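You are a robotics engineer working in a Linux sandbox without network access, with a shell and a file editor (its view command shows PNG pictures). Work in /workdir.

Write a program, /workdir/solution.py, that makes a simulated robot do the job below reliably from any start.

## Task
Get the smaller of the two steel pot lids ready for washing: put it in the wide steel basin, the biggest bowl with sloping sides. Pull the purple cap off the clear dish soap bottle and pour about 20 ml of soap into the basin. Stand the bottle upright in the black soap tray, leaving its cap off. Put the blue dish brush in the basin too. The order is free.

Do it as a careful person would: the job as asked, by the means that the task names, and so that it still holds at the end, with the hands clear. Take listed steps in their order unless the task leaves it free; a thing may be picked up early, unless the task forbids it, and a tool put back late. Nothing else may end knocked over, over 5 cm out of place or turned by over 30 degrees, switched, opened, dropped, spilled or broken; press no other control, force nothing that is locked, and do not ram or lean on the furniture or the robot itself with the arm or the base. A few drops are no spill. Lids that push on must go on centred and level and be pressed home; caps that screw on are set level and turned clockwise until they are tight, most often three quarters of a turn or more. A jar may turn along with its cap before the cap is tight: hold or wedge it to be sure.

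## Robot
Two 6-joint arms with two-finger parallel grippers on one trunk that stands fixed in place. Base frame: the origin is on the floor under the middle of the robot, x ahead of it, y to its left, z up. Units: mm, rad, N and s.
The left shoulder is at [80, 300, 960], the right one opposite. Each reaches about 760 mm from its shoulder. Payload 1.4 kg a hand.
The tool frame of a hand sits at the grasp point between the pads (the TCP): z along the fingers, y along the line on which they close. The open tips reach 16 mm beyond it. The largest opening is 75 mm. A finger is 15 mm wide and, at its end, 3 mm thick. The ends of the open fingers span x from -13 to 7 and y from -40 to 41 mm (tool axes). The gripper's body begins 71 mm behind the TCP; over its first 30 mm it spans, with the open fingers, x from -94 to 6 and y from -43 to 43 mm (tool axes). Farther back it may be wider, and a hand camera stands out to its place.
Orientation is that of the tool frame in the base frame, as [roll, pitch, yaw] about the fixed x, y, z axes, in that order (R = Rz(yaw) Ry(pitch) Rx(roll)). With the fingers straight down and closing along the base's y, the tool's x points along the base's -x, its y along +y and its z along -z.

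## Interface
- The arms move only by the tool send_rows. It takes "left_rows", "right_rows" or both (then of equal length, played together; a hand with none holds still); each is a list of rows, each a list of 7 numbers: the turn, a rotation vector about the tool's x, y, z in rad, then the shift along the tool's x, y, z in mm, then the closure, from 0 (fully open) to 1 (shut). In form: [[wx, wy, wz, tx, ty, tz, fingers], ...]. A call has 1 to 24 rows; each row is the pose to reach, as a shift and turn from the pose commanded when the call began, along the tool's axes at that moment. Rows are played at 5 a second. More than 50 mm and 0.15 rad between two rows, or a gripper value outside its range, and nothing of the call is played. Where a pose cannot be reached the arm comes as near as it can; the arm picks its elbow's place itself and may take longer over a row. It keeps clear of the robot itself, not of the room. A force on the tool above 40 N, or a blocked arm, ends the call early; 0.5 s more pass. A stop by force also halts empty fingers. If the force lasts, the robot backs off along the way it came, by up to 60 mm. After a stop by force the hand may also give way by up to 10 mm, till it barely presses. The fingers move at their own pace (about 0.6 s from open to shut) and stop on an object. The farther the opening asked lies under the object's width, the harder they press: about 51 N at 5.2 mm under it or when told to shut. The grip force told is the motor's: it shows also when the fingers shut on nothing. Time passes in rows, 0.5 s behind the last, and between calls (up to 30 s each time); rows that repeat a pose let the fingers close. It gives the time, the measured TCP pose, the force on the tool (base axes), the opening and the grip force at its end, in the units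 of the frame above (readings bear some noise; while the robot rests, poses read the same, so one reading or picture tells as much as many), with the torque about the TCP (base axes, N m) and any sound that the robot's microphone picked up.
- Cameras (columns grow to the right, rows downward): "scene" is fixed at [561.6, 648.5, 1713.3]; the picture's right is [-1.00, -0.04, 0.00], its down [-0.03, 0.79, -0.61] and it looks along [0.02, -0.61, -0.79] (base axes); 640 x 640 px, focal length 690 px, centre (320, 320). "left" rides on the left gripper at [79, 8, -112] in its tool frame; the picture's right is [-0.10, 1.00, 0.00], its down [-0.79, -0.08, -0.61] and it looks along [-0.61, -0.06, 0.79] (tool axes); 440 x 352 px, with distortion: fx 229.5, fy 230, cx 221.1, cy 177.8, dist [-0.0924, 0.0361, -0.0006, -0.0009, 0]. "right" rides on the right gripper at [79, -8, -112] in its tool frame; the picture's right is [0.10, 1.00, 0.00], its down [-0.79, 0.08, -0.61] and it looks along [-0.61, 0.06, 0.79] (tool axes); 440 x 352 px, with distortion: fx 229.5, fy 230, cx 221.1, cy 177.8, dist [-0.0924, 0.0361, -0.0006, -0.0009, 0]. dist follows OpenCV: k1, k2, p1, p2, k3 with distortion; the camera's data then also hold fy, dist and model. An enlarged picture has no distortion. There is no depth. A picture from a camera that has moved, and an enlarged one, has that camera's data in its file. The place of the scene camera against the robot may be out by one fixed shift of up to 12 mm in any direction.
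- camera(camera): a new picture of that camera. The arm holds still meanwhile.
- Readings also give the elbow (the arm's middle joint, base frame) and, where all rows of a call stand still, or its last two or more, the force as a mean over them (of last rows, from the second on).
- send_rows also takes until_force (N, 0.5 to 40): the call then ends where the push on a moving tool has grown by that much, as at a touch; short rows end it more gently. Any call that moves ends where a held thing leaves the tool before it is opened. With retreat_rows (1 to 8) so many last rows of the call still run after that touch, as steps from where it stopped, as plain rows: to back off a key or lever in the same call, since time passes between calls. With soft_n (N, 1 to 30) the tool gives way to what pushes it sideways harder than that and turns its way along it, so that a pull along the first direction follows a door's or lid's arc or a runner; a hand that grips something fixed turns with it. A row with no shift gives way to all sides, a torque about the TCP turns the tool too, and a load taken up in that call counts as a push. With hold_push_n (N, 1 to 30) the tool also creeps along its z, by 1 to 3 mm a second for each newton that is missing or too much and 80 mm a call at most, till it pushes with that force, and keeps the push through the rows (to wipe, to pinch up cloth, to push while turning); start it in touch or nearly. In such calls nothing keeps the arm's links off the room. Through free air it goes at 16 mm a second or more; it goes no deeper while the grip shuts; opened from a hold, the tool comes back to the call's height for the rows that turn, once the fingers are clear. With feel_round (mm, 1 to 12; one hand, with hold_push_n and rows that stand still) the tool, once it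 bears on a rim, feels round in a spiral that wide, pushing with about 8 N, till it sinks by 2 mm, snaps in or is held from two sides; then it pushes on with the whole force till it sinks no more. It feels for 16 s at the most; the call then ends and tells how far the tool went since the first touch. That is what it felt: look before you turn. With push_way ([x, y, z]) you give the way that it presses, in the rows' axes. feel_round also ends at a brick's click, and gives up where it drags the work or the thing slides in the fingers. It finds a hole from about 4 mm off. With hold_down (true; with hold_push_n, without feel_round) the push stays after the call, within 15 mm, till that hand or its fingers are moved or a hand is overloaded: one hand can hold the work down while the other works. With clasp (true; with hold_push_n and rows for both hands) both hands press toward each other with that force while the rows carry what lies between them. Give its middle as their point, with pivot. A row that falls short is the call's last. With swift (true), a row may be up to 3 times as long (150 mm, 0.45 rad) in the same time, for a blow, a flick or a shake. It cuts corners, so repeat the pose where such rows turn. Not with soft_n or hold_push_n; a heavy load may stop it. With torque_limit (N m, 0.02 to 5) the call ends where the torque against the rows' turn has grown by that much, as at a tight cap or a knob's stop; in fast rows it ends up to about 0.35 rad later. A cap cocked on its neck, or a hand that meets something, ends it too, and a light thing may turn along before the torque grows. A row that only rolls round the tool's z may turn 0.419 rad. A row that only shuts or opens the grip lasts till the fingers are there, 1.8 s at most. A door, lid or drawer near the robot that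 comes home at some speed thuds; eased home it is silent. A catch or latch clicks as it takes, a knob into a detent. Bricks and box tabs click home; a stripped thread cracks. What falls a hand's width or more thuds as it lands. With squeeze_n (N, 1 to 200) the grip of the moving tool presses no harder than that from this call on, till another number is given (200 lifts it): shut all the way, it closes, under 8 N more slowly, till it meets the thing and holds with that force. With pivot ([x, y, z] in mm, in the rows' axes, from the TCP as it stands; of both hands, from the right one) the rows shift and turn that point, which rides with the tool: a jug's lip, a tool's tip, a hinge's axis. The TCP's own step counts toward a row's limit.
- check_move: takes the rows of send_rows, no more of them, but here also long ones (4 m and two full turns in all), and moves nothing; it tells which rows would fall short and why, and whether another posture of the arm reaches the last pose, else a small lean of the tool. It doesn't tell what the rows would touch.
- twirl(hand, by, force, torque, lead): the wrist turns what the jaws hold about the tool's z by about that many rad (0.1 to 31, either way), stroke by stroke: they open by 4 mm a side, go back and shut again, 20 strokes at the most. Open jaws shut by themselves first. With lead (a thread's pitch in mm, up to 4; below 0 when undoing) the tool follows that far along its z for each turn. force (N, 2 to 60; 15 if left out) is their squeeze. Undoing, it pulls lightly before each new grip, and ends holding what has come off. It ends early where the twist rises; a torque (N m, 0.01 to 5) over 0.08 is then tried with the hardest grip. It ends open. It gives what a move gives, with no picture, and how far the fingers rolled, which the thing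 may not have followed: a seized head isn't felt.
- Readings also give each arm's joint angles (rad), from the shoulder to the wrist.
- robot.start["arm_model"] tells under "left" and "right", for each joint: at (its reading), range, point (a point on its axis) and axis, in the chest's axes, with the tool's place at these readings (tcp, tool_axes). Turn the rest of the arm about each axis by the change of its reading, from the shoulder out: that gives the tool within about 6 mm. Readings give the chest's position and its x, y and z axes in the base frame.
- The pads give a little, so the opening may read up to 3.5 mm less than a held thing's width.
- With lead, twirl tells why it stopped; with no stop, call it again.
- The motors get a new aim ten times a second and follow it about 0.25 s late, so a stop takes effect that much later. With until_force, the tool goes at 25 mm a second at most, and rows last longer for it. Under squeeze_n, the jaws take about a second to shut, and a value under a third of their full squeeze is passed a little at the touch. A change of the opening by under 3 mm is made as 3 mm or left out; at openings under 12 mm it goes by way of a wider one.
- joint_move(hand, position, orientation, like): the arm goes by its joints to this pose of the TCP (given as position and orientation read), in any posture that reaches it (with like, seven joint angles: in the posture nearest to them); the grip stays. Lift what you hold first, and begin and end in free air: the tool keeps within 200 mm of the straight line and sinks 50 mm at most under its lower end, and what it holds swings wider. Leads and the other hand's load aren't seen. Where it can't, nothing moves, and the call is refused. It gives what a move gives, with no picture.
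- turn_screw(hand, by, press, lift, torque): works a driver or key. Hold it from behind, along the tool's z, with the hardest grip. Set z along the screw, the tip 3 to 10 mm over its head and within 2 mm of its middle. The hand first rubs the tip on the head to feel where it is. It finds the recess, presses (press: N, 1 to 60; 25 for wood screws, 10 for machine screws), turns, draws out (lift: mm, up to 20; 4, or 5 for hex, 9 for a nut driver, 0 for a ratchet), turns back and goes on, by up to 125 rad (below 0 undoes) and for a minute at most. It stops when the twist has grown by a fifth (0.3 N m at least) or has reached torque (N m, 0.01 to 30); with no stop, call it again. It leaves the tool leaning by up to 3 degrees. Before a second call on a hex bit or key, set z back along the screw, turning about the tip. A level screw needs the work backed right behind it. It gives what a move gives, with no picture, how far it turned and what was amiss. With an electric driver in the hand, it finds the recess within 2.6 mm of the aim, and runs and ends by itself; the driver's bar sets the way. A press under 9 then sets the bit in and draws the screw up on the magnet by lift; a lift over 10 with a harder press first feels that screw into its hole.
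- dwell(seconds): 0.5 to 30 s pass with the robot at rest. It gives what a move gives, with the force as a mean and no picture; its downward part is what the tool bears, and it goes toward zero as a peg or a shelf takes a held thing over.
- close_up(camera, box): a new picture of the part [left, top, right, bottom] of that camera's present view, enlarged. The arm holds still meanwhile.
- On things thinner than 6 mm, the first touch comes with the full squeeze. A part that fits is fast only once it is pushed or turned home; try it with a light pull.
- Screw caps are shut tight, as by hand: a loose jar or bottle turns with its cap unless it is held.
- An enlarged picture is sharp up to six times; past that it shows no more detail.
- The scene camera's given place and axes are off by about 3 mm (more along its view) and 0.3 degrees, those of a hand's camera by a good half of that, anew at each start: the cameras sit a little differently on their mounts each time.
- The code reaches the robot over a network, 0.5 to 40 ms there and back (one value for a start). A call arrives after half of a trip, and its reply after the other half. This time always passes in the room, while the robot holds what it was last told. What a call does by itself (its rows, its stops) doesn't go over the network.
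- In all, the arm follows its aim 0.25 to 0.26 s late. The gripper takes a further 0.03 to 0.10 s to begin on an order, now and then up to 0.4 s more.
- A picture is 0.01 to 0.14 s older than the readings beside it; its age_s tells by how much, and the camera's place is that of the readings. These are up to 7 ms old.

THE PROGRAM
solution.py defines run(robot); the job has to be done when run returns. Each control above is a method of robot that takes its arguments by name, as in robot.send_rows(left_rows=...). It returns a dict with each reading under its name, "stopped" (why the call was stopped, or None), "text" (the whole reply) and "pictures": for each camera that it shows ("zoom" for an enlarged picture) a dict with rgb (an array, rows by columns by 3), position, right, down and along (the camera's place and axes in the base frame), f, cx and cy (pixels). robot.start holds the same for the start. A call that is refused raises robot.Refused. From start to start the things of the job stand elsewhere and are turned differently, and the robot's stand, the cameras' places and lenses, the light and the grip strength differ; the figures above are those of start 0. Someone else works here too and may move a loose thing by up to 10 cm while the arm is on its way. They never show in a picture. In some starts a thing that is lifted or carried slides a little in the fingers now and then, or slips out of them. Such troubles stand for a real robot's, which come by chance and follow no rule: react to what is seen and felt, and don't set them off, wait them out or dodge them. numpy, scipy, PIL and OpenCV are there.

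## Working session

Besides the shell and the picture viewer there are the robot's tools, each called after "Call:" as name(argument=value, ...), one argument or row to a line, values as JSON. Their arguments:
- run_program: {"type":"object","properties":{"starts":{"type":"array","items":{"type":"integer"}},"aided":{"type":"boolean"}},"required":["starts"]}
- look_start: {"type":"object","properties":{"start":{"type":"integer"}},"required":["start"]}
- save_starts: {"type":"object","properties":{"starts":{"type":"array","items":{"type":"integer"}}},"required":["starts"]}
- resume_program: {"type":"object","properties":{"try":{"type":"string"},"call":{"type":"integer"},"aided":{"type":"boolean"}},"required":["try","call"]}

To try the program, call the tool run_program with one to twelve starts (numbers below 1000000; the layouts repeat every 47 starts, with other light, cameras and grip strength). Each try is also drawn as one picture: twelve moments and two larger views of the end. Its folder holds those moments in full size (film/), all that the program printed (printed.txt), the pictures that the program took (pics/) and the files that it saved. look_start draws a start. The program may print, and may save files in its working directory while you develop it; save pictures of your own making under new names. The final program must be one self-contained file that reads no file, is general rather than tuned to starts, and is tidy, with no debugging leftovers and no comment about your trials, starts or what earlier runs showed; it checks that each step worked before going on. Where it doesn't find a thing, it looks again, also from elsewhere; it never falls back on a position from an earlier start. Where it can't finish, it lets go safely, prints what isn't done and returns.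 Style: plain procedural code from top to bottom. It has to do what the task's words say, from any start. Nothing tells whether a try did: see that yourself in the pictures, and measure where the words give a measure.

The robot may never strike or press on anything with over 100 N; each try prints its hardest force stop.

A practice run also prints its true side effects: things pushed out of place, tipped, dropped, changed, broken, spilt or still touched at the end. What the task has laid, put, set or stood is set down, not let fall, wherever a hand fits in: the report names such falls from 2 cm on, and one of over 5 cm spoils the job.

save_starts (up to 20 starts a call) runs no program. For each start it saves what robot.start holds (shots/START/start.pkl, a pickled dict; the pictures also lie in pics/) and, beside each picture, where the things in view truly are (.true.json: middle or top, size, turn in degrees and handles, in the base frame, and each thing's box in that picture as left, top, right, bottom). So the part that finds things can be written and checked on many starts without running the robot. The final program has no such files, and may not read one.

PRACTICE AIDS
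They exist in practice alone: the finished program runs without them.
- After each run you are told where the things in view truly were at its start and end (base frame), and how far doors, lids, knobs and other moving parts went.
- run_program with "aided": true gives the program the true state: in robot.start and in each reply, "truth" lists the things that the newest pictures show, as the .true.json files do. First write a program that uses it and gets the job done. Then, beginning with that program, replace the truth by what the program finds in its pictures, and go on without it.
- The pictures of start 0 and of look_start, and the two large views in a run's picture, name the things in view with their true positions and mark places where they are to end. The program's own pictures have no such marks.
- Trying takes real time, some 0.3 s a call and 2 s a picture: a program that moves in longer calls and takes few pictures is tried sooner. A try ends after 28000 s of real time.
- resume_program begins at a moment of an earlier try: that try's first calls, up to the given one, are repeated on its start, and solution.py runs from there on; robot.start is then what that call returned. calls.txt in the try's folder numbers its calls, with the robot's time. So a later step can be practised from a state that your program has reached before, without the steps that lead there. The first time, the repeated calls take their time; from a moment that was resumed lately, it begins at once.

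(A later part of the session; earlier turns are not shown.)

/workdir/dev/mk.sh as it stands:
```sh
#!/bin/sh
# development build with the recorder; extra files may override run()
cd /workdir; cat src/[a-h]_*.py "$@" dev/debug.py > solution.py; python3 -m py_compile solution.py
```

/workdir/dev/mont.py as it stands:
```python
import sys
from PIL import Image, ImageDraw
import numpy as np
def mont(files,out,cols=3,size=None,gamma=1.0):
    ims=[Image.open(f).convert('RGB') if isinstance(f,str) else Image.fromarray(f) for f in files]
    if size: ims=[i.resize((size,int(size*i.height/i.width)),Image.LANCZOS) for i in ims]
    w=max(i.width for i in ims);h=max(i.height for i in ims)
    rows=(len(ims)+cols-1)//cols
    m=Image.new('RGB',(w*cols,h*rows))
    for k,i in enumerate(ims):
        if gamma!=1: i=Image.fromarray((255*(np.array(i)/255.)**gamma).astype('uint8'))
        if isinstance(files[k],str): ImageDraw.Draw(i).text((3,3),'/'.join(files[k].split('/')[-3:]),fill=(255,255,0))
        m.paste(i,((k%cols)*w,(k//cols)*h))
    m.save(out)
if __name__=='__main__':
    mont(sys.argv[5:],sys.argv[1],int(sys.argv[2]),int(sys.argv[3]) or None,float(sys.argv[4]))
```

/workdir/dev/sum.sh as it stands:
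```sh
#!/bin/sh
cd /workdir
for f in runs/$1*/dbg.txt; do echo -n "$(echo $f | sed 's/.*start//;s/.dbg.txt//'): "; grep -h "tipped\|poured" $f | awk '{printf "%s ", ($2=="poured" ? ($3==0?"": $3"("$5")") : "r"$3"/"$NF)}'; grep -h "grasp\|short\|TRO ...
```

```bash
cd /workdir && sed -n 800,1200p /tmp/final.py
```

```text
    z, colour = bottle_view(bot, bottle, 20 if broadside else 30, -122, -165, 26)
    tint = cv2.blur((colour[..., 0] + colour[..., 2]) / 2 - colour[..., 1], (1, 4))
    row, strength = flattest(tint[8:] - tint[:-8], 36)
    return np.array([collar, z[row + 4] if 0.08 < strength < 0.4 else np.nan])  # a stronger edge is print on the label


def pouring(bot, basin, roll, shifted):
    """The right hand's pose, level and rolled, with the bottle's mouth over the basin and shifted from there."""
    yaw = bearing("right", basin) - 12
    in_tool = to_frame(bot.loads["right"].grip, MOUTH)
    for short in range(0, 100, 3):
        mouth = basin + bot.offset["right"] * [1, 1, 0] + spin(yaw) @ [0, -25, 75] - spin(yaw + 12) @ [short, 0, 0]
        if slack("right", holding(mouth, aim(yaw, 90, -105), in_tool)) > 8:
            return holding(mouth + spin(yaw) @ shifted, aim(yaw, 90, -roll), in_tool)
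    raise Trouble("the basin is beyond the right arm's reach")


def hold_upright(bot, basin):
    """Holds the bottle upright, high beside the basin."""
    yaw = bearing("right", basin) - 12
    place = pouring(bot, basin, 90, [-100, -10, 125])[:3, 3]
    reach(bot, "right", bringing(bot, "right", place, spin(yaw)), 4, 25)


def tip_bottle(bot, basin, more):
    """Holds the bottle tipped over the basin a while, by more degrees than before. Returns the basin's place."""
    soap = bot.soap
    for _ in range(3):
        move(bot, "right", pouring(bot, basin, 60, [-25, -15, 60]), 25)
        reach(bot, "right", pouring(bot, basin, 78, [0, 0, 22]), 5, 15)
        before, basin = basin, check_basin(bot, basin)
        if gap(before, basin) < 12:
            break
    soap.roll += more
    soap.expected = max(min(soap.gave / 2 + ML_PER_DEGREE * more, 2 * (soap.roll - 96.5)), 0)
    rolls = [[0, 0, -np.radians(soap.roll - 78) * min(k / 5, 1), 0, 0, 0] for k in range(1, 9)]
    play(bot, {"right": rolls}, pivot=[-44, 0, 0])  # about the wrist's own axis, so that the other joints rest
    bot.now = bot.robot.dwell(seconds=6)
    move(bot, "right", pouring(bot, basin, 60, [-25, -15, 60]))
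    return basin


def pour(bot):
    """Tips the bottle again and again, until the level in it has fallen by the dose.

    The thick soap runs slowly: a tip gives about half of what the last one gave, and some more for each added degree.
    That sets the next tilt, and stands in for the measure where the level is hidden.
    """
    keep_open_bottle(bot)
    basin, soap = find(bot, "basin").at, bot.soap
    move(bot, "right", raised(tool(bot, "right"), max(1085 - tool(bot, "right")[2, 3], 0)))
    while True:
        hold_upright(bot, basin)
        bot.now = bot.robot.dwell(seconds=12)
        marks = soap_marks(bot)
        slid, fallen = soap.marks - marks
        gave = ML_PER_MM * (fallen - np.fmax(slid, 0))
        soap.gave = soap.expected if np.isnan(gave) else max(gave, 0)
        soap.poured += soap.gave
        soap.marks, soap.expected = marks, 0
        if soap.poured > DOSE - 3.25:
            return
        if soap.roll > 112:
            raise Trouble(f"only {soap.poured:.0f} ml of soap come out")
        basin = tip_bottle(bot, basin, np.clip((DOSE - soap.poured - soap.gave / 2) / ML_PER_DEGREE, -3, 5.5))


def stand_bottle(bot):
    """Stands the bottle on the tray's bare floor, beside the pad."""
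    keep_open_bottle(bot)
    move(bot, "right", bringing(bot, "right", [370, -150, 1120], spin(20)))
    tray = find(bot, "tray")
    for _ in range(3):
        goal = bringing(bot, "right", tray.at + bot.offset["right"] - BOTTLE_BASE * UP, spin(tray.yaw + 35))
        reach(bot, "right", raised(goal, 90), 8, 25)
        again = spot_tray(picture(bot, "scene"))
        if again.fit < 0.5 or gap(again.at, tray.at) < 15:
            break
        tray = again
    bot.loads["right"].home = goal
    reach(bot, "right", raised(goal, 50), 4, 20)
    reach(bot, "right", raised(goal, 22), 4, 12)
    lower(bot, "right", goal[2, 3] - 25)
    shift(bot, "right", EASE * UP)
    bottle = held(bot, "right")
    open_to(bot, "right", 75)
    move(bot, "right", backed(tool(bot, "right"), 60), 15)
    if gap(sight(bot, "right", "neck", bottle, 35)[:3, 3], bottle[:3, 3]) > 40:
        raise Trouble("the bottle does not stand in its place")
    park(bot, "right")


# ---------------------------------------------------------------- the lid

KNOB_IN_HAND = np.array([-8, 0, -1.5])
FINGERTIP, GROOVE, WRIST = np.array([6, 0, 14.5]), np.array([-70, 0, -38]), np.array([-44, 0, -240])
FLATTEST = 58  # with the fingers any flatter on the knob, the hand's camera would touch the counter


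def lid_in_basin(basin):
    """The knob's pose in the basin: a little short of the middle, so that the hand's camera stays outside the rim."""
    ahead = spin(bearing("left", basin))
    return pose(np.r_[basin[:2], FLOOR_HEIGHT + 62] - ahead @ [10, 0, 0], ahead @ nod(7))


def facing(knob, basin, room=70):
    """The knob's pose, turned to a heading on which the left hand comes to it with so much room beside the basin."""
    passing = heading(knob - basin) - np.degrees(np.arcsin(min((RIM_RADIUS + room) / gap(knob, basin), 1)))
    return pose(knob, spin(min(bearing("left", knob), passing)))


def drag_lid(bot, knob):
    """Draws a far lid nearer by the groove round its dome, with the hand rolled to keep its camera off the counter."""
    tips = holding(GROOVE, aim(0, 45, 52), FINGERTIP)
    open_to(bot, "left", 0)
    knob = home_in(bot, "left", "lid", knob, raised(tips, 30), (50, 15))
    touch = reachable("left", knob @ tips, 4)
    if tilt_of(touch) > 66:
        raise Trouble("the lid is beyond the left arm's reach")
    reach(bot, "left", reachable("left", raised(touch, 18), 2), 6, 12)
    lower(bot, "left", touch[2, 3] - 35)
    shift(bot, "left", -18 * UP, 4)
    here = tool(bot, "left")  # bowing the wrist keeps the fingertip down
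    move(bot, "left", holding(to_base(here, WRIST), turn(np.radians(8) * knob[:3, 1]) @ here[:3, :3], WRIST), 5)
    shift(bot, "left", (700 - knob[0, 3]) * knob[:3, 0], 5)
    shift(bot, "left", 100 * UP + 20 * knob[:3, 0], 15)
    park(bot, "left")


def knob_shade(bot):
    """How light it is between the left hand's pads, where the knob's dark head should be."""
    knob = held(bot, "left")
    y, z = np.meshgrid(np.arange(-8, 9), np.arange(-4, 1))
    return sample(close_up(bot, "left", knob[:3, 3], 45), to_base(knob, np.dstack([0 * y, y, z])), 1).mean()


def take_lid(bot, basin):
    """Grips the lid by its knob with the left hand, and lifts it."""
    for _ in range(4):
        open_to(bot, "left", 75)
        seen = find(bot, "lid")
        knob = home_in(bot, "left", "lid", facing(seen.at, basin), pose(np.zeros(3), aim(0, 45)), (160,))
        knob = facing(knob[:3, 3], basin)
        if slack("left", knob @ holding(np.zeros(3), aim(0, FLATTEST - 4), KNOB_IN_HAND)) > 12:
            break
        drag_lid(bot, facing(knob[:3, 3], basin, 105))
    else:
        raise Trouble("the lid does not come nearer")
    tilt = min(max(tilt_of(reachable("left", knob @ holding(np.zeros(3), aim(0, 45), KNOB_IN_HAND))) + 3,
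                   tilt_of(reachable("left", lid_in_basin(basin) @ pose(np.zeros(3), aim(0, 47)))) + 6), FLATTEST)
    grip = holding(np.zeros(3), aim(0, tilt), KNOB_IN_HAND)
    before, knob = knob, home_in(bot, "left", "lid", knob, grip, (110, 70))
    if gap(knob[:3, 3], before[:3, 3]) > 35:
        raise Trouble("the lid has been moved")
    knob = home_in(bot, "left", "lid", knob, grip, (30, 0))
    reach(bot, "left", reachable("left", knob @ grip, 3), 2.5, 12)
    load, apart = grasp(bot, "left", "lid", knob, 33, 43), (knob[:3, 3] - basin) * [1, 1, 0]
    bot.offset["left"] = np.clip(knob[:3, 3] - seen.at, -12, 12) * (seen.in_scene and gap(knob[:3, 3], seen.at) < 30)
    under_rim = max(RIM_RADIUS + LID_RADIUS + 20 - np.linalg.norm(apart), 0)
    load.home[:3, 3] += under_rim * unit(apart)
    shade = knob_shade(bot)
    lift(bot, "left", -30 * knob[:3, 0], 125)
    if knob_shade(bot) > shade + 0.7:
        put_back(bot, "left")
        raise Trouble("the lid has slid down to the fingertips")


def lay_in_basin(bot, basin, laid, above):
    """Sets down what the left hand holds at the pose that laid gives for the basin's place."""
    load = bot.loads["left"]
    for _ in range(3):
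        thing = laid(basin)
        level = spin(heading(thing[:3, 0]))
        reach(bot, "left", bringing(bot, "left", thing[:3, 3] + bot.offset["left"] + [-10, 0, 110], level), 7, 25)
        before, basin = basin, check_basin(bot, basin)
        if gap(before, basin) < 8:
            break
    load.home = pose(thing[:3, 3] + bot.offset["left"], thing[:3, :3]) @ load.grip
    set_down(bot, "left", load.home, above)


def lid_is_in(bot, basin):
    """Whether the scene camera shows the lid's knob in the middle of the basin."""
    knob = np.r_[basin[:2], FLOOR_HEIGHT + 52]
    fit = match(close_up(bot, "scene", knob, 150), KNOB, dark, knob, 30, 1.2, band=4)[1]
    return fit > 0.45


def lid_to_basin(bot):
    basin = find(bot, "basin").at
    if not holds(bot, "left", "lid"):
        if ("left", "lid") in bot.taken and lid_is_in(bot, basin):
            return
        take_lid(bot, basin)
    lay_in_basin(bot, basin, lid_in_basin, 18)
    if not lid_is_in(bot, find(bot, "basin").at):
        raise Trouble("the lid is not to be seen in the basin")


# ---------------------------------------------------------------- the brush

BRUSH_IN_HAND = np.array([-8, 0, -4])
BRUSH_PITCH = 25


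def brush_in_basin(basin):
    """The head lies on the far side of the lid, and the handle passes the knob and rests on the near rim."""
    yaw = bearing("left", basin)
    return pose(np.r_[basin[:2], FLOOR_HEIGHT + 34] + spin(yaw) @ [43, 28, 0], spin(yaw + 180) @ nod(-BRUSH_PITCH))


def take_brush(bot, seen):
    """Grips the brush by its neck with the right hand, and lifts it."""
    brush = pose(seen.at, spin(seen.yaw))
    tilt = tilt_of(reachable("right", brush @ pose(GRIP_ON_NECK, aim(0, 43)))) + 2
    open_to(bot, "right", 62)
    grip = holding(GRIP_ON_NECK, aim(0, tilt), BRUSH_IN_HAND)
    brush = home_in(bot, "right", "brush", brush, grip, (130, 75, 35))
    reach(bot, "right", reachable("right", brush @ grip, 3), 3, 12)
    grasp(bot, "right", "brush", brush, 10, 28)
    lift(bot, "right", np.array([-45, -15, 0]), 145)


def pass_brush(bot, basin):
    """The left hand takes the brush over by its handle, so that the head points away from it."""
    over_rim = to_base(raised(brush_in_basin(basin), 28), GRIP_ON_HANDLE)
    tilt = tilt_of(reachable("left", pose(over_rim, aim(bearing("left", basin), 35)))) + BRUSH_PITCH
    grip = holding(np.zeros(3), aim(180, min(tilt, 64)), BRUSH_IN_HAND)
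    for place, yaw in (([470, -140, 1015], 45), ([430, -105, 995], 85), ([430, -105, 945], 90)):
        move(bot, "right", bringing(bot, "right", place, spin(yaw)), 25)
    open_to(bot, "left", 65)
    handle = held(bot, "right") @ pose(GRIP_ON_HANDLE, np.eye(3))
    handle = home_in(bot, "left", "handle", handle, raised(grip, 15), (110, 65))
    move(bot, "left", backed(handle @ grip, 30), 15)
    reach(bot, "left", handle @ grip, 3, 12)
    load = grasp(bot, "left", "brush", handle @ pose(-GRIP_ON_HANDLE, np.eye(3)), 19, 28)
    load.home = brush_in_basin(basin) @ load.grip
    open_to(bot, "right", 70)
    park(bot, "right")
    shift(bot, "left", 65 * UP, 20)


def brush_is_in(bot, basin):
    """Whether the scene camera shows the brush leaning in the basin."""
    pic, laid = picture(bot, "scene"), brush_in_basin(basin)
    return any(match(pic, turned(BRUSH, spin(yaw) @ laid[:3, :3]), blue, laid[:3, 3], 50, 2)[1] > 0.6
               for yaw in range(-40, 41, 5))


def brush_to_basin(bot):
    basin = find(bot, "basin").at
    if not bot.loads:
        if ("left", "brush") in bot.taken and brush_is_in(bot, basin):
            return
        seen = find(bot, "brush")
        if gap(seen.at, basin) < RIM_RADIUS:
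            return
        take_brush(bot, seen)
    if "right" in bot.loads:
        pass_brush(bot, basin)
    lay_in_basin(bot, basin, brush_in_basin, 28)
    if not brush_is_in(bot, find(bot, "basin").at):
        raise Trouble("the brush is not to be seen in the basin")


# ---------------------------------------------------------------- the job

def attempt(bot, step):
    """Runs a step, and after a mishap takes it up again. Returns whether it worked."""
    for bot.mishaps in range(6):
        try:
            if bot.mishaps:
                recover(bot)
            step(bot)
            return True
        except (Trouble, bot.robot.Refused) as trouble:
            print("Mishap:", trouble)
    return False


def let_go(bot):
    recover(bot)
    for hand in list(bot.loads):
        put_back(bot, hand)
    for hand in SIDE:
        park(bot, hand)


def run(robot):
    bot = SimpleNamespace(robot=robot, now=robot.start, closure={hand: 0.0 for hand in SIDE}, loads={}, taken={},
                          offset={hand: np.zeros(3) for hand in SIDE},
                          soap=SimpleNamespace(marks=np.full(2, np.nan), roll=90, gave=0, expected=0, poured=0))
    bot.first = {hand: tool(bot, hand) for hand in SIDE}
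    attempt(bot, let_go)
    uncapped = attempt(bot, pull_cap) and attempt(bot, put_cap_down)
    poured = uncapped and attempt(bot, pour)
    stood = uncapped and attempt(bot, stand_bottle)
    attempt(bot, let_go)
    lid = attempt(bot, lid_to_basin)
    attempt(bot, let_go)
    brush = stood and attempt(bot, brush_to_basin)  # the bottle stood in the way to the brush
    attempt(bot, let_go)
    for task, done in (("take the cap off and set it down", uncapped), ("pour 20 ml of soap into the basin", poured),
                       ("stand the bottle in the tray", stood), ("put the lid in the basin", lid),
                       ("put the brush in the basin", brush)):
        if not done:
            print("Not done:", task)
```

```bash
cd /workdir && dev/mk.sh
```

```text
(no output)
```

Call:
run_program(
  starts=[127,128,129,130,132,133,134,135,136,137,138,139],
  aided=true,
)

```text
start 127: the program ran to its end; ended at 358 s after 220 calls; force stops 0; side effects: none; picture: runs/061_start127/film.png
truly, at the start (base frame, mm): small steel lid middle [657.0, 422.0, 887.0], turned -110.0 degrees; steel basin middle [690.0, 60.0, 905.0], turned -180.0 degrees; dish soap bottle middle [708.0, -114.0, 942.0], turned -167.0 degrees; black soap tray top [670.0, -320.0, 863.0], turned 180.0 degrees; dish brush middle [670.0, -180.0, 880.0], turned -180.0 degrees; soap tray middle [675.0, -319.0, 877.0], turned 180.0 degrees; scouring pad middle [696.0, -329.0, 870.0]; bottle cap middle [708.0, -114.0, 1015.0], turned -167.0 degrees; kitchen scale middle [700.0, 680.0, 869.0], turned -90.0 degrees
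truly, at the end (base frame, mm): small steel lid middle [689.0, 61.0, 895.0], turned -141.0 degrees; steel basin middle [692.0, 59.0, 905.0], turned 180.0 degrees; dish soap bottle middle [615.0, -325.0, 945.0], turned -146.0 degrees; black soap tray top [670.0, -320.0, 863.0], turned -180.0 degrees; dish brush middle [664.0, 111.0, 936.0], turned -20.0 degrees; bottle cap middle [631.0, 263.0, 872.0], turned -25.0 degrees; soap tray middle [675.0, -319.0, 877.0], turned -180.0 degrees; scouring pad middle [696.0, -329.0, 870.0]
truly, parts that move: top drawer slides from 0 (shut) to 515 (open) mm: -0 at the start, -0 to -0 on the way, -0 at the end; second drawer slides from 0 (shut) to 515 (open) mm: 0 at the start, 0 to 0 on the way, 0 at the end; right low cupboard door turns from 0 (shut) to 108 (open) degrees: 0 at the start, 0 to 0 on the way, 0 at the end; kettle switch turns from 0 (shut) to 14 (open) degrees: 0 at the start, 0 to 0 on the way, 0 at the end

start 128: the program ran to its end; ended at 355 s after 219 calls; force stops 0; side effects: none; picture: runs/061_start128/film.png
truly, at the start (base frame, mm): small steel lid middle [621.0, 442.0, 887.0], turned -87.0 degrees; steel basin middle [690.0, 110.0, 905.0], turned -180.0 degrees; dish soap bottle middle [650.0, -70.0, 942.0], turned 180.0 degrees; black soap tray top [670.0, -270.0, 863.0], turned 180.0 degrees; dish brush middle [670.0, -130.0, 880.0], turned -180.0 degrees; soap tray middle [675.0, -269.0, 877.0], turned 180.0 degrees; scouring pad middle [696.0, -279.0, 870.0]; bottle cap middle [650.0, -70.0, 1015.0], turned 180.0 degrees; kitchen scale middle [700.0, 730.0, 869.0], turned -90.0 degrees
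truly, at the end (base frame, mm): small steel lid middle [690.0, 113.0, 896.0], turned -119.0 degrees; steel basin middle [695.0, 111.0, 905.0], turned 178.0 degrees; dish soap bottle middle [616.0, -279.0, 945.0], turned -151.0 degrees; black soap tray top [670.0, -270.0, 863.0], turned -180.0 degrees; dish brush middle [669.0, 151.0, 933.0], turned -14.0 degrees; bottle cap middle [637.0, 318.0, 872.0], turned -23.0 degrees; soap tray middle [675.0, -269.0, 877.0], turned -180.0 degrees; scouring pad middle [696.0, -279.0, 870.0]
truly, parts that move: top drawer slides from 0 (shut) to 515 (open) mm: -0 at the start, -0 to -0 on the way, -0 at the end; second drawer slides from 0 (shut) to 515 (open) mm: 0 at the start, 0 to 0 on the way, 0 at the end; right low cupboard door turns from 0 (shut) to 108 (open) degrees: 0 at the start, 0 to 0 on the way, 0 at the end; kettle switch turns from 0 (shut) to 14 (open) degrees: 0 at the start, 0 to 0 on the way, 0 at the end

start 129: the program ran to its end; ended at 314 s after 202 calls; force stops 0; side effects: none; picture: runs/061_start129/film.png
truly, at the start (base frame, mm): small steel lid middle [680.0, 432.0, 887.0], turned 114.0 degrees; steel basin middle [755.0, 154.0, 905.0], turned 83.0 degrees; dish soap bottle middle [655.0, -43.0, 942.0], turned 10.0 degrees; black soap tray top [720.0, -270.0, 863.0], turned 180.0 degrees; dish brush middle [720.0, -130.0, 880.0], turned -180.0 degrees; soap tray middle [725.0, -269.0, 877.0], turned 180.0 degrees; scouring pad middle [746.0, -279.0, 870.0]; kitchen scale tare button middle [664.0, 675.0, 879.0], slid to -0.0 (shut 0.0, open 2.0); bottle cap middle [655.0, -43.0, 1015.0], turned 10.0 degrees
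truly, at the end (base frame, mm): small steel lid middle [753.0, 159.0, 895.0], turned 87.0 degrees; steel basin middle [754.0, 155.0, 905.0], turned 83.0 degrees; dish soap bottle middle [670.0, -303.0, 945.0], turned 34.0 degrees; black soap tray top [720.0, -270.0, 863.0], turned -180.0 degrees; dish brush middle [725.0, 202.0, 936.0], turned -12.0 degrees; soap tray middle [725.0, -270.0, 877.0], turned -180.0 degrees; scouring pad middle [746.0, -279.0, 870.0]; bottle cap middle [684.0, 562.0, 872.0], turned -173.0 degrees
truly, parts that move: kitchen scale tare button slides from 0 (shut) to 2 (open) mm: -0 at the start, -0 to -0 on the way, -0 at the end; top drawer slides from 0 (shut) to 515 (open) mm: -0 at the start, -0 to -0 on the way, -0 at the end; induction plate heat dial turns from 210 (shut) to 0 (open) degrees: 210 at the start, 210 to 210 on the way, 210 at the end; kettle switch turns from 0 (shut) to 14 (open) degrees: 0 at the start, 0 to 0 on the way, 0 at the end; right low cupboard door turns from 0 (shut) to 108 (open) degrees: 0 at the start, 0 to 0 on the way, 0 at the end; second drawer slides from 0 (shut) to 515 (open) mm: 0 at the start, 0 to 0 on the way, 0 at the end

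start 130: the program ran to its end; ended at 326 s after 217 calls; force stops 0; side effects: none; picture: runs/061_start130/film.png
truly, at the start (base frame, mm): small steel lid middle [699.0, 364.0, 887.0], turned -164.0 degrees; steel basin middle [690.0, 110.0, 905.0], turned -180.0 degrees; dish soap bottle middle [650.0, -70.0, 942.0], turned -180.0 degrees; black soap tray top [670.0, -270.0, 863.0], turned 180.0 degrees; dish brush middle [670.0, -130.0, 880.0], turned -180.0 degrees; soap tray middle [675.0, -269.0, 877.0], turned 180.0 degrees; scouring pad middle [696.0, -279.0, 870.0]; bottle cap middle [650.0, -70.0, 1015.0], turned -180.0 degrees
truly, at the end (base frame, mm): small steel lid middle [686.0, 109.0, 895.0], turned 175.0 degrees; steel basin middle [690.0, 110.0, 905.0], turned -180.0 degrees; dish soap bottle middle [618.0, -306.0, 945.0], turned -169.0 degrees; black soap tray top [670.0, -270.0, 863.0], turned 180.0 degrees; dish brush middle [663.0, 153.0, 933.0], turned -15.0 degrees; bottle cap middle [635.0, 486.0, 872.0], turned -8.0 degrees; soap tray middle [675.0, -269.0, 877.0], turned 180.0 degrees; scouring pad middle [696.0, -279.0, 870.0]
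truly, parts that move: top drawer slides from 0 (shut) to 515 (open) mm: -0 at the start, -0 to -0 on the way, -0 at the end; second drawer slides from 0 (shut) to 515 (open) mm: 0 at the start, 0 to 0 on the way, 0 at the end; kettle switch turns from 0 (shut) to 14 (open) degrees: 0 at the start, 0 to 0 on the way, 0 at the end; right low cupboard door turns from 0 (shut) to 108 (open) degrees: 0 at the start, 0 to 0 on the way, 0 at the end

start 132: the program ran to its end; ended at 396 s after 236 calls; force stops 0; side effects: none; picture: runs/061_start132/film.png
truly, at the start (base frame, mm): small steel lid middle [691.0, 456.0, 887.0], turned 90.0 degrees; steel basin middle [712.0, 102.0, 905.0], turned -2.0 degrees; dish soap bottle middle [700.0, -70.0, 942.0], turned 180.0 degrees; black soap tray top [720.0, -270.0, 863.0], turned 180.0 degrees; dish brush middle [720.0, -130.0, 880.0], turned -180.0 degrees; soap tray middle [725.0, -269.0, 877.0], turned 180.0 degrees; scouring pad middle [746.0, -279.0, 870.0]; bottle cap middle [700.0, -70.0, 1015.0], turned 180.0 degrees
truly, at the end (base frame, mm): small steel lid middle [711.0, 101.0, 895.0], turned 60.0 degrees; steel basin middle [714.0, 101.0, 905.0], turned -2.0 degrees; dish soap bottle middle [666.0, -277.0, 945.0], turned -146.0 degrees; black soap tray top [720.0, -270.0, 863.0], turned -180.0 degrees; dish brush middle [689.0, 141.0, 933.0], turned -17.0 degrees; bottle cap middle [655.0, 307.0, 872.0], turned -20.0 degrees; soap tray middle [725.0, -269.0, 877.0], turned -180.0 degrees; scouring pad middle [746.0, -279.0, 870.0]
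truly, parts that move: top drawer slides from 0 (shut) to 515 (open) mm: -0 at the start, -0 to -0 on the way, -0 at the end; second drawer slides from 0 (shut) to 515 (open) mm: 0 at the start, 0 to 0 on the way, 0 at the end; right low cupboard door turns from 0 (shut) to 108 (open) degrees: 0 at the start, 0 to 0 on the way, 0 at the end; kettle switch turns from 0 (shut) to 14 (open) degrees: 0 at the start, 0 to 0 on the way, 0 at the end

start 133: the program ran to its end; ended at 413 s after 277 calls; force stops 0; side effects: none; picture: runs/061_start133/film.png
truly, at the start (base frame, mm): small steel lid middle [603.0, 368.0, 887.0], turned 19.0 degrees; steel basin middle [640.0, 110.0, 905.0], turned -180.0 degrees; dish soap bottle middle [600.0, -70.0, 942.0], turned 180.0 degrees; black soap tray top [620.0, -270.0, 863.0], turned 180.0 degrees; dish brush middle [620.0, -130.0, 880.0], turned -180.0 degrees; soap tray middle [625.0, -269.0, 877.0], turned 180.0 degrees; scouring pad middle [646.0, -279.0, 870.0]; bottle cap middle [600.0, -70.0, 1015.0], turned 180.0 degrees; kitchen scale middle [650.0, 730.0, 869.0], turned -90.0 degrees; steel tumbler middle [810.0, -400.0, 911.0], turned 180.0 degrees; top drawer middle [779.0, -145.0, 724.0], slid to -0.0 (shut 0.0, open 515.0)
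truly, at the end (base frame, mm): small steel lid middle [640.0, 108.0, 895.0], turned -9.0 degrees; steel basin middle [644.0, 110.0, 905.0], turned -177.0 degrees; dish soap bottle middle [551.0, -289.0, 945.0], turned -152.0 degrees; black soap tray top [620.0, -270.0, 863.0], turned -180.0 degrees; dish brush middle [624.0, 143.0, 932.0], turned -21.0 degrees; soap tray middle [625.0, -269.0, 877.0], turned -180.0 degrees; scouring pad middle [646.0, -279.0, 870.0]; bottle cap middle [573.0, 509.0, 872.0], turned -4.0 degrees
truly, parts that move: top drawer slides from 0 (shut) to 515 (open) mm: -0 at the start, -0 to -0 on the way, -0 at the end; second drawer slides from 0 (shut) to 515 (open) mm: 0 at the start, 0 to 0 on the way, 0 at the end; right low cupboard door turns from 0 (shut) to 108 (open) degrees: 0 at the start, 0 to 0 on the way, 0 at the end
Mishap: the bottle has slipped
Mishap: the bottle has slipped

start 134: the program ran to its end; ended at 357 s after 224 calls; force stops 0; side effects: none; picture: runs/061_start134/film.png
truly, at the start (base frame, mm): small steel lid middle [657.0, 339.0, 887.0], turned 97.0 degrees; steel basin middle [690.0, 60.0, 905.0], turned -180.0 degrees; dish soap bottle middle [666.0, -118.0, 942.0], turned 0.0 degrees; black soap tray top [670.0, -320.0, 863.0], turned 180.0 degrees; dish brush middle [680.0, -180.0, 880.0], turned 180.0 degrees; soap tray middle [675.0, -319.0, 877.0], turned 180.0 degrees; scouring pad middle [696.0, -329.0, 870.0]; bottle cap middle [666.0, -118.0, 1015.0], turned 0.0 degrees
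truly, at the end (base frame, mm): small steel lid middle [690.0, 60.0, 895.0], turned 72.0 degrees; steel basin middle [693.0, 59.0, 905.0], turned 180.0 degrees; dish soap bottle middle [607.0, -331.0, 945.0], turned 31.0 degrees; black soap tray top [670.0, -320.0, 863.0], turned 180.0 degrees; dish brush middle [669.0, 108.0, 935.0], turned -18.0 degrees; bottle cap middle [623.0, 468.0, 872.0], turned 172.0 degrees; soap tray middle [675.0, -319.0, 877.0], turned 180.0 degrees; scouring pad middle [696.0, -329.0, 870.0]
truly, parts that move: top drawer slides from 0 (shut) to 515 (open) mm: -0 at the start, -0 to -0 on the way, -0 at the end; second drawer slides from 0 (shut) to 515 (open) mm: 0 at the start, 0 to 0 on the way, 0 at the end; kettle switch turns from 0 (shut) to 14 (open) degrees: 0 at the start, 0 to 0 on the way, 0 at the end; right low cupboard door turns from 0 (shut) to 108 (open) degrees: 0 at the start, 0 to 0 on the way, 0 at the end

start 135: the program ran to its end; ended at 328 s after 219 calls; force stops 0; side effects: none; picture: runs/061_start135/film.png
truly, at the start (base frame, mm): small steel lid middle [646.0, 441.0, 887.0], turned 97.0 degrees; steel basin middle [647.0, 173.0, 905.0], turned -177.0 degrees; dish soap bottle middle [609.0, -2.0, 942.0], turned 179.0 degrees; black soap tray top [670.0, -220.0, 863.0], turned 180.0 degrees; dish brush middle [670.0, -80.0, 880.0], turned -180.0 degrees; soap tray middle [675.0, -219.0, 877.0], turned 180.0 degrees; scouring pad middle [696.0, -229.0, 870.0]; kitchen scale tare button middle [614.0, 725.0, 879.0], slid to -0.0 (shut 0.0, open 2.0); bottle cap middle [609.0, -2.0, 1015.0], turned 179.0 degrees
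truly, at the end (base frame, mm): small steel lid middle [637.0, 178.0, 895.0], turned 73.0 degrees; steel basin middle [642.0, 178.0, 905.0], turned -174.0 degrees; dish soap bottle middle [615.0, -240.0, 945.0], turned -153.0 degrees; black soap tray top [670.0, -220.0, 863.0], turned -180.0 degrees; dish brush middle [611.0, 213.0, 933.0], turned -9.0 degrees; bottle cap middle [585.0, 534.0, 872.0], turned -2.0 degrees; soap tray middle [675.0, -219.0, 877.0], turned -180.0 degrees; scouring pad middle [696.0, -229.0, 870.0]
truly, parts that move: kitchen scale tare button slides from 0 (shut) to 2 (open) mm: -0 at the start, -0 to -0 on the way, -0 at the end; top drawer slides from 0 (shut) to 515 (open) mm: -0 at the start, -0 to -0 on the way, -0 at the end; kettle switch turns from 0 (shut) to 14 (open) degrees: 0 at the start, 0 to 0 on the way, 0 at the end; right low cupboard door turns from 0 (shut) to 108 (open) degrees: 0 at the start, 0 to 0 on the way, 0 at the end; second drawer slides from 0 (shut) to 515 (open) mm: 0 at the start, 0 to 0 on the way, 0 at the end

start 136: the program ran to its end; ended at 361 s after 224 calls; force stops 0; side effects: none; picture: runs/061_start136/film.png
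truly, at the start (base frame, mm): small steel lid middle [667.0, 343.0, 887.0], turned 53.0 degrees; steel basin middle [690.0, 60.0, 905.0], turned -180.0 degrees; dish soap bottle middle [650.0, -120.0, 942.0], turned 180.0 degrees; black soap tray top [670.0, -320.0, 863.0], turned 180.0 degrees; dish brush middle [670.0, -180.0, 880.0], turned -180.0 degrees; soap tray middle [675.0, -319.0, 877.0], turned 180.0 degrees; scouring pad middle [696.0, -329.0, 870.0]; bottle cap middle [650.0, -120.0, 1015.0], turned 180.0 degrees
truly, at the end (base frame, mm): small steel lid middle [686.0, 62.0, 895.0], turned 31.0 degrees; steel basin middle [690.0, 60.0, 905.0], turned -180.0 degrees; dish soap bottle middle [615.0, -336.0, 945.0], turned -151.0 degrees; black soap tray top [670.0, -320.0, 863.0], turned -180.0 degrees; dish brush middle [668.0, 104.0, 933.0], turned -21.0 degrees; bottle cap middle [634.0, 478.0, 872.0], turned -7.0 degrees; soap tray middle [675.0, -320.0, 877.0], turned -180.0 degrees; scouring pad middle [696.0, -329.0, 870.0]
truly, parts that move: top drawer slides from 0 (shut) to 515 (open) mm: -0 at the start, -0 to -0 on the way, -0 at the end; second drawer slides from 0 (shut) to 515 (open) mm: 0 at the start, 0 to 0 on the way, 0 at the end; right low cupboard door turns from 0 (shut) to 108 (open) degrees: 0 at the start, 0 to 0 on the way, 0 at the end

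start 137: the program ran to its end; ended at 382 s after 236 calls; force stops 0; side effects: none; picture: runs/061_start137/film.png
truly, at the start (base frame, mm): small steel lid middle [780.0, 374.0, 887.0], turned 159.0 degrees; steel basin middle [690.0, 110.0, 905.0], turned -180.0 degrees; dish soap bottle middle [720.0, -70.0, 942.0], turned -178.0 degrees; black soap tray top [670.0, -270.0, 863.0], turned 180.0 degrees; dish brush middle [670.0, -130.0, 880.0], turned -180.0 degrees; soap tray middle [675.0, -269.0, 877.0], turned 180.0 degrees; scouring pad middle [696.0, -279.0, 870.0]; bottle cap middle [720.0, -70.0, 1015.0], turned -178.0 degrees
truly, at the end (base frame, mm): small steel lid middle [780.0, 374.0, 887.0], turned 159.0 degrees; steel basin middle [690.0, 110.0, 905.0], turned -180.0 degrees; dish soap bottle middle [617.0, -276.0, 945.0], turned -150.0 degrees; black soap tray top [670.0, -270.0, 863.0], turned -180.0 degrees; dish brush middle [661.0, 141.0, 929.0], turned -18.0 degrees; soap tray middle [675.0, -269.0, 877.0], turned -180.0 degrees; bottle cap middle [633.0, 481.0, 872.0], turned -6.0 degrees; scouring pad middle [696.0, -279.0, 870.0]
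truly, parts that move: top drawer slides from 0 (shut) to 515 (open) mm: -0 at the start, -0 to -0 on the way, -0 at the end; second drawer slides from 0 (shut) to 515 (open) mm: 0 at the start, 0 to 0 on the way, 0 at the end; kettle switch turns from 0 (shut) to 14 (open) degrees: 0 at the start, 0 to 0 on the way, 0 at the end; right low cupboard door turns from 0 (shut) to 108 (open) degrees: 0 at the start, 0 to 0 on the way, 0 at the end
Mishap: the lid is not where it was
Mishap: the lid is not where it was
Mishap: the lid is not where it was
  [165] STOP stopped in row 10 (left hand): the arm was blocked; the commanded pose is now the measured one
Mishap: stopped in row 10 (left hand): the arm was blocked; the commanded pose is now the measured one
Mishap: the lid is not where it was
Mishap: the lid is not where it was
  [181] STOP stopped in row 10 (left hand): the arm was blocked; the commanded pose is now the measured one
Mishap: stopped in row 10 (left hand): the arm was blocked; the commanded pose is now the measured one
Not done: put the lid in the basin

start 138: the program ran to its end; ended at 395 s after 238 calls; force stops 0; side effects: none; picture: runs/061_start138/film.png
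truly, at the start (base frame, mm): small steel lid middle [650.0, 430.0, 887.0], turned 146.0 degrees; steel basin middle [690.0, 160.0, 905.0], turned -180.0 degrees; dish soap bottle middle [674.0, -14.0, 942.0], turned 16.0 degrees; black soap tray top [670.0, -220.0, 863.0], turned 180.0 degrees; dish brush middle [670.0, -80.0, 880.0], turned -180.0 degrees; soap tray middle [675.0, -219.0, 877.0], turned 180.0 degrees; scouring pad middle [696.0, -229.0, 870.0]; kitchen scale tare button middle [614.0, 725.0, 879.0], slid to -0.0 (shut 0.0, open 2.0); bottle cap middle [674.0, -14.0, 1015.0], turned 16.0 degrees; kitchen scale middle [700.0, 780.0, 869.0], turned -90.0 degrees
truly, at the end (base frame, mm): small steel lid middle [687.0, 162.0, 895.0], turned 119.0 degrees; steel basin middle [691.0, 161.0, 905.0], turned 178.0 degrees; dish soap bottle middle [622.0, -236.0, 945.0], turned 34.0 degrees; black soap tray top [670.0, -220.0, 863.0], turned -180.0 degrees; dish brush middle [664.0, 201.0, 933.0], turned -14.0 degrees; soap tray middle [675.0, -219.0, 877.0], turned -180.0 degrees; scouring pad middle [696.0, -229.0, 870.0]; bottle cap middle [640.0, 559.0, 872.0], turned -176.0 degrees
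truly, parts that move: kitchen scale tare button slides from 0 (shut) to 2 (open) mm: -0 at the start, -0 to -0 on the way, -0 at the end; top drawer slides from 0 (shut) to 515 (open) mm: -0 at the start, -0 to -0 on the way, -0 at the end; second drawer slides from 0 (shut) to 515 (open) mm: 0 at the start, 0 to 0 on the way, 0 at the end; right low cupboard door turns from 0 (shut) to 108 (open) degrees: 0 at the start, 0 to 0 on the way, 0 at the end

start 139: the program ran to its end; ended at 327 s after 207 calls; force stops 0; side effects: none; picture: runs/061_start139/film.png
truly, at the start (base frame, mm): small steel lid middle [693.0, 367.0, 887.0], turned -39.0 degrees; steel basin middle [690.0, 110.0, 905.0], turned -180.0 degrees; dish soap bottle middle [649.0, -64.0, 942.0], turned -12.0 degrees; black soap tray top [670.0, -270.0, 863.0], turned 180.0 degrees; dish brush middle [670.0, -130.0, 880.0], turned -180.0 degrees; soap tray middle [675.0, -269.0, 877.0], turned 180.0 degrees; scouring pad middle [696.0, -279.0, 870.0]; bottle cap middle [649.0, -64.0, 1015.0], turned -12.0 degrees
truly, at the end (base frame, mm): small steel lid middle [687.0, 111.0, 895.0], turned -62.0 degrees; steel basin middle [690.0, 110.0, 905.0], turned 180.0 degrees; dish soap bottle middle [777.0, -271.0, 945.0], turned 57.0 degrees; black soap tray top [683.0, -269.0, 863.0], turned -180.0 degrees; dish brush middle [664.0, 154.0, 933.0], turned -16.0 degrees; bottle cap middle [628.0, 485.0, 872.0], turned 171.0 degrees; soap tray middle [688.0, -268.0, 877.0], turned -180.0 degrees; scouring pad middle [711.0, -278.0, 870.0]
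truly, parts that move: top drawer slides from 0 (shut) to 515 (open) mm: -0 at the start, -0 to -0 on the way, -0 at the end; second drawer slides from 0 (shut) to 515 (open) mm: 0 at the start, 0 to 0 on the way, 0 at the end; right low cupboard door turns from 0 (shut) to 108 (open) degrees: 0 at the start, 0 to 0 on the way, 0 at the end
```

```bash
cd /workdir && dev/sum.sh 061 2>&1 | head -40; grep -n "lid" runs/061_start137/printed.txt | head -40 | cut -c1-220; ls runs/061_start137/pics | tail -50 | tr '\n' ' '
```

```text
127:  r95.5/95)  r101.0/100) 12.08(12.08) r101.59/100) 18.9(6.83) bo41.4 bo25.2 li38.9 br15.8 br20.9 
128:  r95.5/94) 1.05(1.05) r101.0/99) 7.88(6.83) r103.72/102) 17.33(9.45) bo41.2 bo25.3 short:ri8.03 li39.3 br15.4 br23.9 
129:  r95.5/99) 8.93(8.93) r97.57/101) 16.8(7.88) bo41.0 bo25.5 li39.2 br15.5 br22.5 
130:  r95.5/99) 8.4(8.4) r97.81/101) 18.9(10.5) bo41.7 bo25.2 li39.3 br16.2 br23.4 
132:  r95.5/94) 1.05(1.05) r101.0/99) 9.45(8.4) r102.98/101) 16.28(6.83) r103.08/101) 23.1(6.83) bo41.1 bo25.5 short:le5.02 li39.3 br15.9 br23.7 
133:  r95.5/96)  r101.0/101) 14.18(14.18) r100.61/101) 18.38(4.2) bo41.3 TROUBLE:puthe TROUBLE:puthe bo41.3 bo25.4 li39.8 short:ri3.76 br15.2 br23.8 
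134:  r95.5/94)  r101.0/98) 6.3(6.3) r104.3/101) 20.0(nan) bo41.2 bo25.4 short:ri5.0 short:ri9.24 li39.6 br16.0 br22.8 
135:  r95.5/95)  r101.0/100) 17.32(17.32) bo41.0 bo25.3 li39.1 br15.8 br21.7 
136:  r95.5/95) 1.58(1.58) r101.0/100) 11.03(9.45) r102.33/101) 17.33(6.3) bo41.2 bo25.6 li39.6 br15.6 br23.2 
137:  r95.5/93) 0.53(0.53) r101.0/99) 10.5(9.97) r102.41/101) 17.85(7.35) bo41.0 bo25.4 short:ri8.88 short:ri5.33 short:ri5.18 TROUBLE:lithe TROUBLE:lithe TROUBLE:lithe TROUBLE:listopped TROUBLE:lithe TROUBLE:lithe TROUBLE:lestopped br15.8 br23.6 
138:  r95.5/94)  r101.0/99) 7.88(7.88) r103.56/101) 16.27(8.4) r103.41/101) 18.9(2.62) bo41.0 bo25.2 short:ri6.09 short:le3.07 li39.2 br15.8 br23.8 
139:  r95.5/98) 6.3(6.3) r98.8/101) 17.33(11.03) bo41.5 bo25.1 short:ri4.92 OUT:OFREACH OUT:OFREACH OUT:OFREACH OUT:OFREACH short:ri10.65 li39.4 br15.6 br22.7 
1:Mishap: the lid is not where it was
2:Mishap: the lid is not where it was
3:Mishap: the lid is not where it was
6:Mishap: the lid is not where it was
7:Mishap: the lid is not where it was
10:Not done: put the lid in the basin
178_zoom.json 178_zoom.png 179_zoom.json 179_zoom.png 183_scene.json 183_scene.png 185_scene.json 185_scene.png 187_zoom.json 187_zoom.png 188_zoom.json 188_zoom.png 191_scene.json 191_scene.png 193_scene.json 193_scene.png 195_zoom.json 195_zoom.png 196_zoom.json 196_zoom.png 199_scene.json 199_scene.png 201_scene.json 201_scene.png 203_zoom.json 203_zoom.png 204_zoom.json 204_zoom.png 209_scene.json 209_scene.png 210_scene.json 210_scene.png 213_zoom.json 213_zoom.png 215_zoom.json 215_zoom.png 217_zoom.json 217_zoom.png 229_zoom.json 229_zoom.png 233_zoom.json 233_zoom.png 245_scene.json 245_scene.png 257_scene.json 257_scene.png 261_scene.json 261_scene.png 262_scene.json 262_scene.png 
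```

View /workdir/runs/061_start137/film.png

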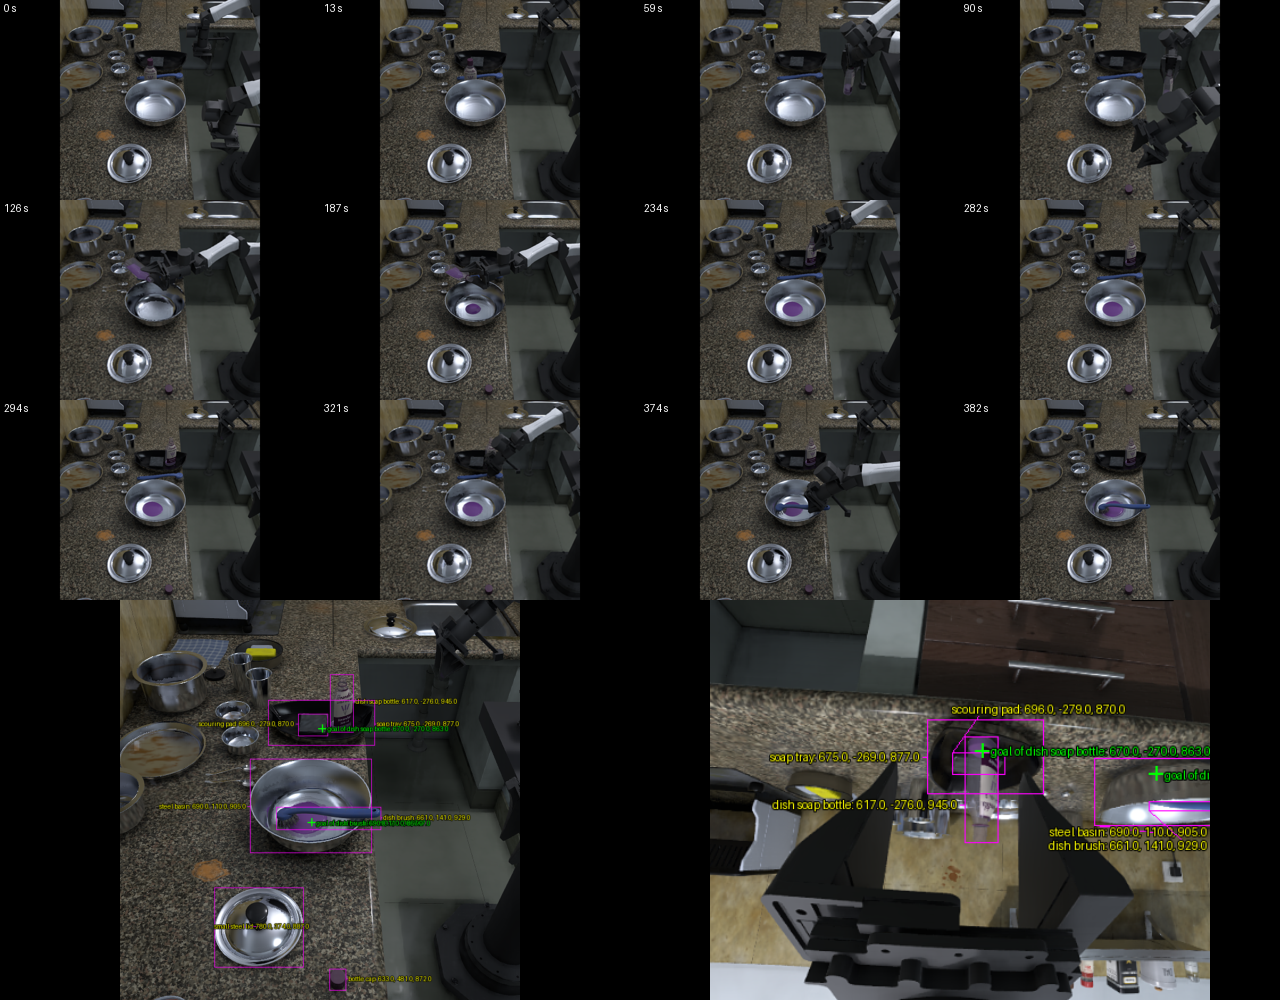

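```bash
cd /workdir && ls runs/061_start137/ && cat dev/sum.sh && sed -n 138,186p runs/061_start137/calls.txt | cut -c1-200
```

```text
calls.txt
dbg.txt
film
film.png
log.pkl
pics
printed.txt
solution.py
#!/bin/sh
cd /workdir
for f in runs/$1*/dbg.txt; do echo -n "$(echo $f | sed 's/.*start//;s/.dbg.txt//'): "; grep -h "tipped\|poured" $f | awk '{printf "%s ", ($2=="poured" ? ($3==0?"": $3"("$5")") : "r"$3"/"$NF)}'; grep -h "grasp\|short\|TROUBLE\|OUT OF\|drag tilt" $f | awk '{printf "%s%s%s ", ($2=="grasp"?"":$2":"),substr($3,1,2),$4}'; echo; done
138 244.8 s camera
139 247.6 s send_rows
140 247.6 s close_up
141 249.5 s send_rows
142 249.5 s close_up
143 251.4 s send_rows
144 251.4 s close_up
145 252.4 s close_up
146 254.9 s send_rows
147 256.4 s send_rows
148 258.9 s send_rows
149 259.0 s camera
150 260.5 s send_rows
151 260.5 s camera
152 263.2 s send_rows
153 263.2 s close_up
154 264.3 s close_up
155 266.9 s send_rows
156 268.4 s send_rows
157 271.0 s send_rows
158 271.0 s camera
159 272.6 s send_rows
160 272.6 s camera
161 275.5 s send_rows
162 275.5 s close_up
163 276.3 s close_up
164 278.7 s send_rows
165 281.8 s send_rows
166 281.8 s camera
167 283.3 s send_rows
168 283.4 s camera
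169 286.1 s send_rows
170 286.1 s close_up
171 287.1 s close_up
172 289.7 s send_rows
173 292.2 s send_rows
174 292.2 s camera
175 293.9 s send_rows
176 293.9 s camera
177 296.6 s send_rows
178 296.7 s close_up
179 297.7 s close_up
180 300.0 s send_rows
181 303.0 s send_rows
182 303.7 s send_rows
183 304.5 s send_rows
184 304.5 s camera
185 304.6 s camera
186 307.1 s send_rows
```

```bash
cd /workdir && cat dev/debug.py | head -120; cat dev/pics.py; cat dev/mk.sh
```

```text
# ---- development only: records every call
import pickle, traceback, time as _time
np.set_printoptions(precision=1, suppress=True, linewidth=200)
LOG = []
class Spy:
    def __init__(s, robot):
        s.r = robot; s.start = robot.start; s.Refused = robot.Refused; s.n = 0; s.now = robot.start
        if len(s.start.get('pictures', {})) < 3:
            s.start = dict(s.start); s.start.update({k: v for k, v in robot.dwell(seconds=0.5).items() if k != 'pictures'})
            s.start['pictures'] = {c: robot.camera(camera=c)['pictures'][c] for c in ('scene', 'left', 'right')}
            s.now = s.start
        LOG.append(dict(s.start, _call='start', _n=0))
    def __getattr__(s, name):
        def call(**kw):
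            o = getattr(s.r, name)(**kw); s.n += 1
            if 'left_position' in o: s.now = o
            e = {k: v for k, v in s.now.items() if k not in ('pictures', 'text', 'truth')}
            e.update(o); e.update(_call=name, _kw=kw, _n=s.n, _from=[f.name for f in traceback.extract_stack()[:-1]][-5:])
            LOG.append(e)
            if o.get('stopped'): print('  [%d] STOP %s' % (s.n, o['stopped']))
            return o
        return call
_out = open("dbg.txt", "w")
def dbg(*a): print("[%d]" % (len(LOG) - 1), *[round(float(x), 2) if isinstance(x, (float, np.floating)) else (x["centre"], x.get("yaw"), x.get("tilt")) if isinstance(x, dict) else np.round(x, 2) if isinstance(x, tuple) else x for x in a], file=_out, flush=True)
def truth(name, bot=None):
    name = {"lid": "small steel lid", "bottle": "dish soap bottle", "brush": "dish brush", "cap": "bottle cap", "basin": "steel basin"}.get(name, name)
    if bot is not None and 'truth' in LOG[0]: bot.robot.camera(camera="scene")
    for e in LOG[::-1]:
        for t in e.get('truth', []):
            if t['name'] == name: return t
_run = run
def run(robot):
    try: _run(Spy(robot))
    except Exception: print("FAILED", [f.name for f in traceback.extract_tb(__import__("sys").exc_info()[2])][2:], repr(__import__("sys").exc_info()[1]), traceback.extract_tb(__import__("sys").exc_info()[2])[-1].line)
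    finally: pickle.dump(LOG, open('log.pkl', 'wb'))
import pickle,sys,glob
sys.path.insert(0,'dev')
from mont import mont
def load(run): return pickle.load(open(f'runs/{run}/log.pkl','rb'))
def pics(L):
    out=[]
    for e in L[1:]:
        for k,p in e.get('pictures',{}).items():
            p=dict(p);p['e']=e;p['cam']=e['_kw'].get('camera');p['zoom']=k=='zoom';out.append(p)
    return out
#!/bin/sh
# development build with the recorder; extra files may override run()
cd /workdir; cat src/[a-h]_*.py "$@" dev/debug.py > solution.py; python3 -m py_compile solution.py
```

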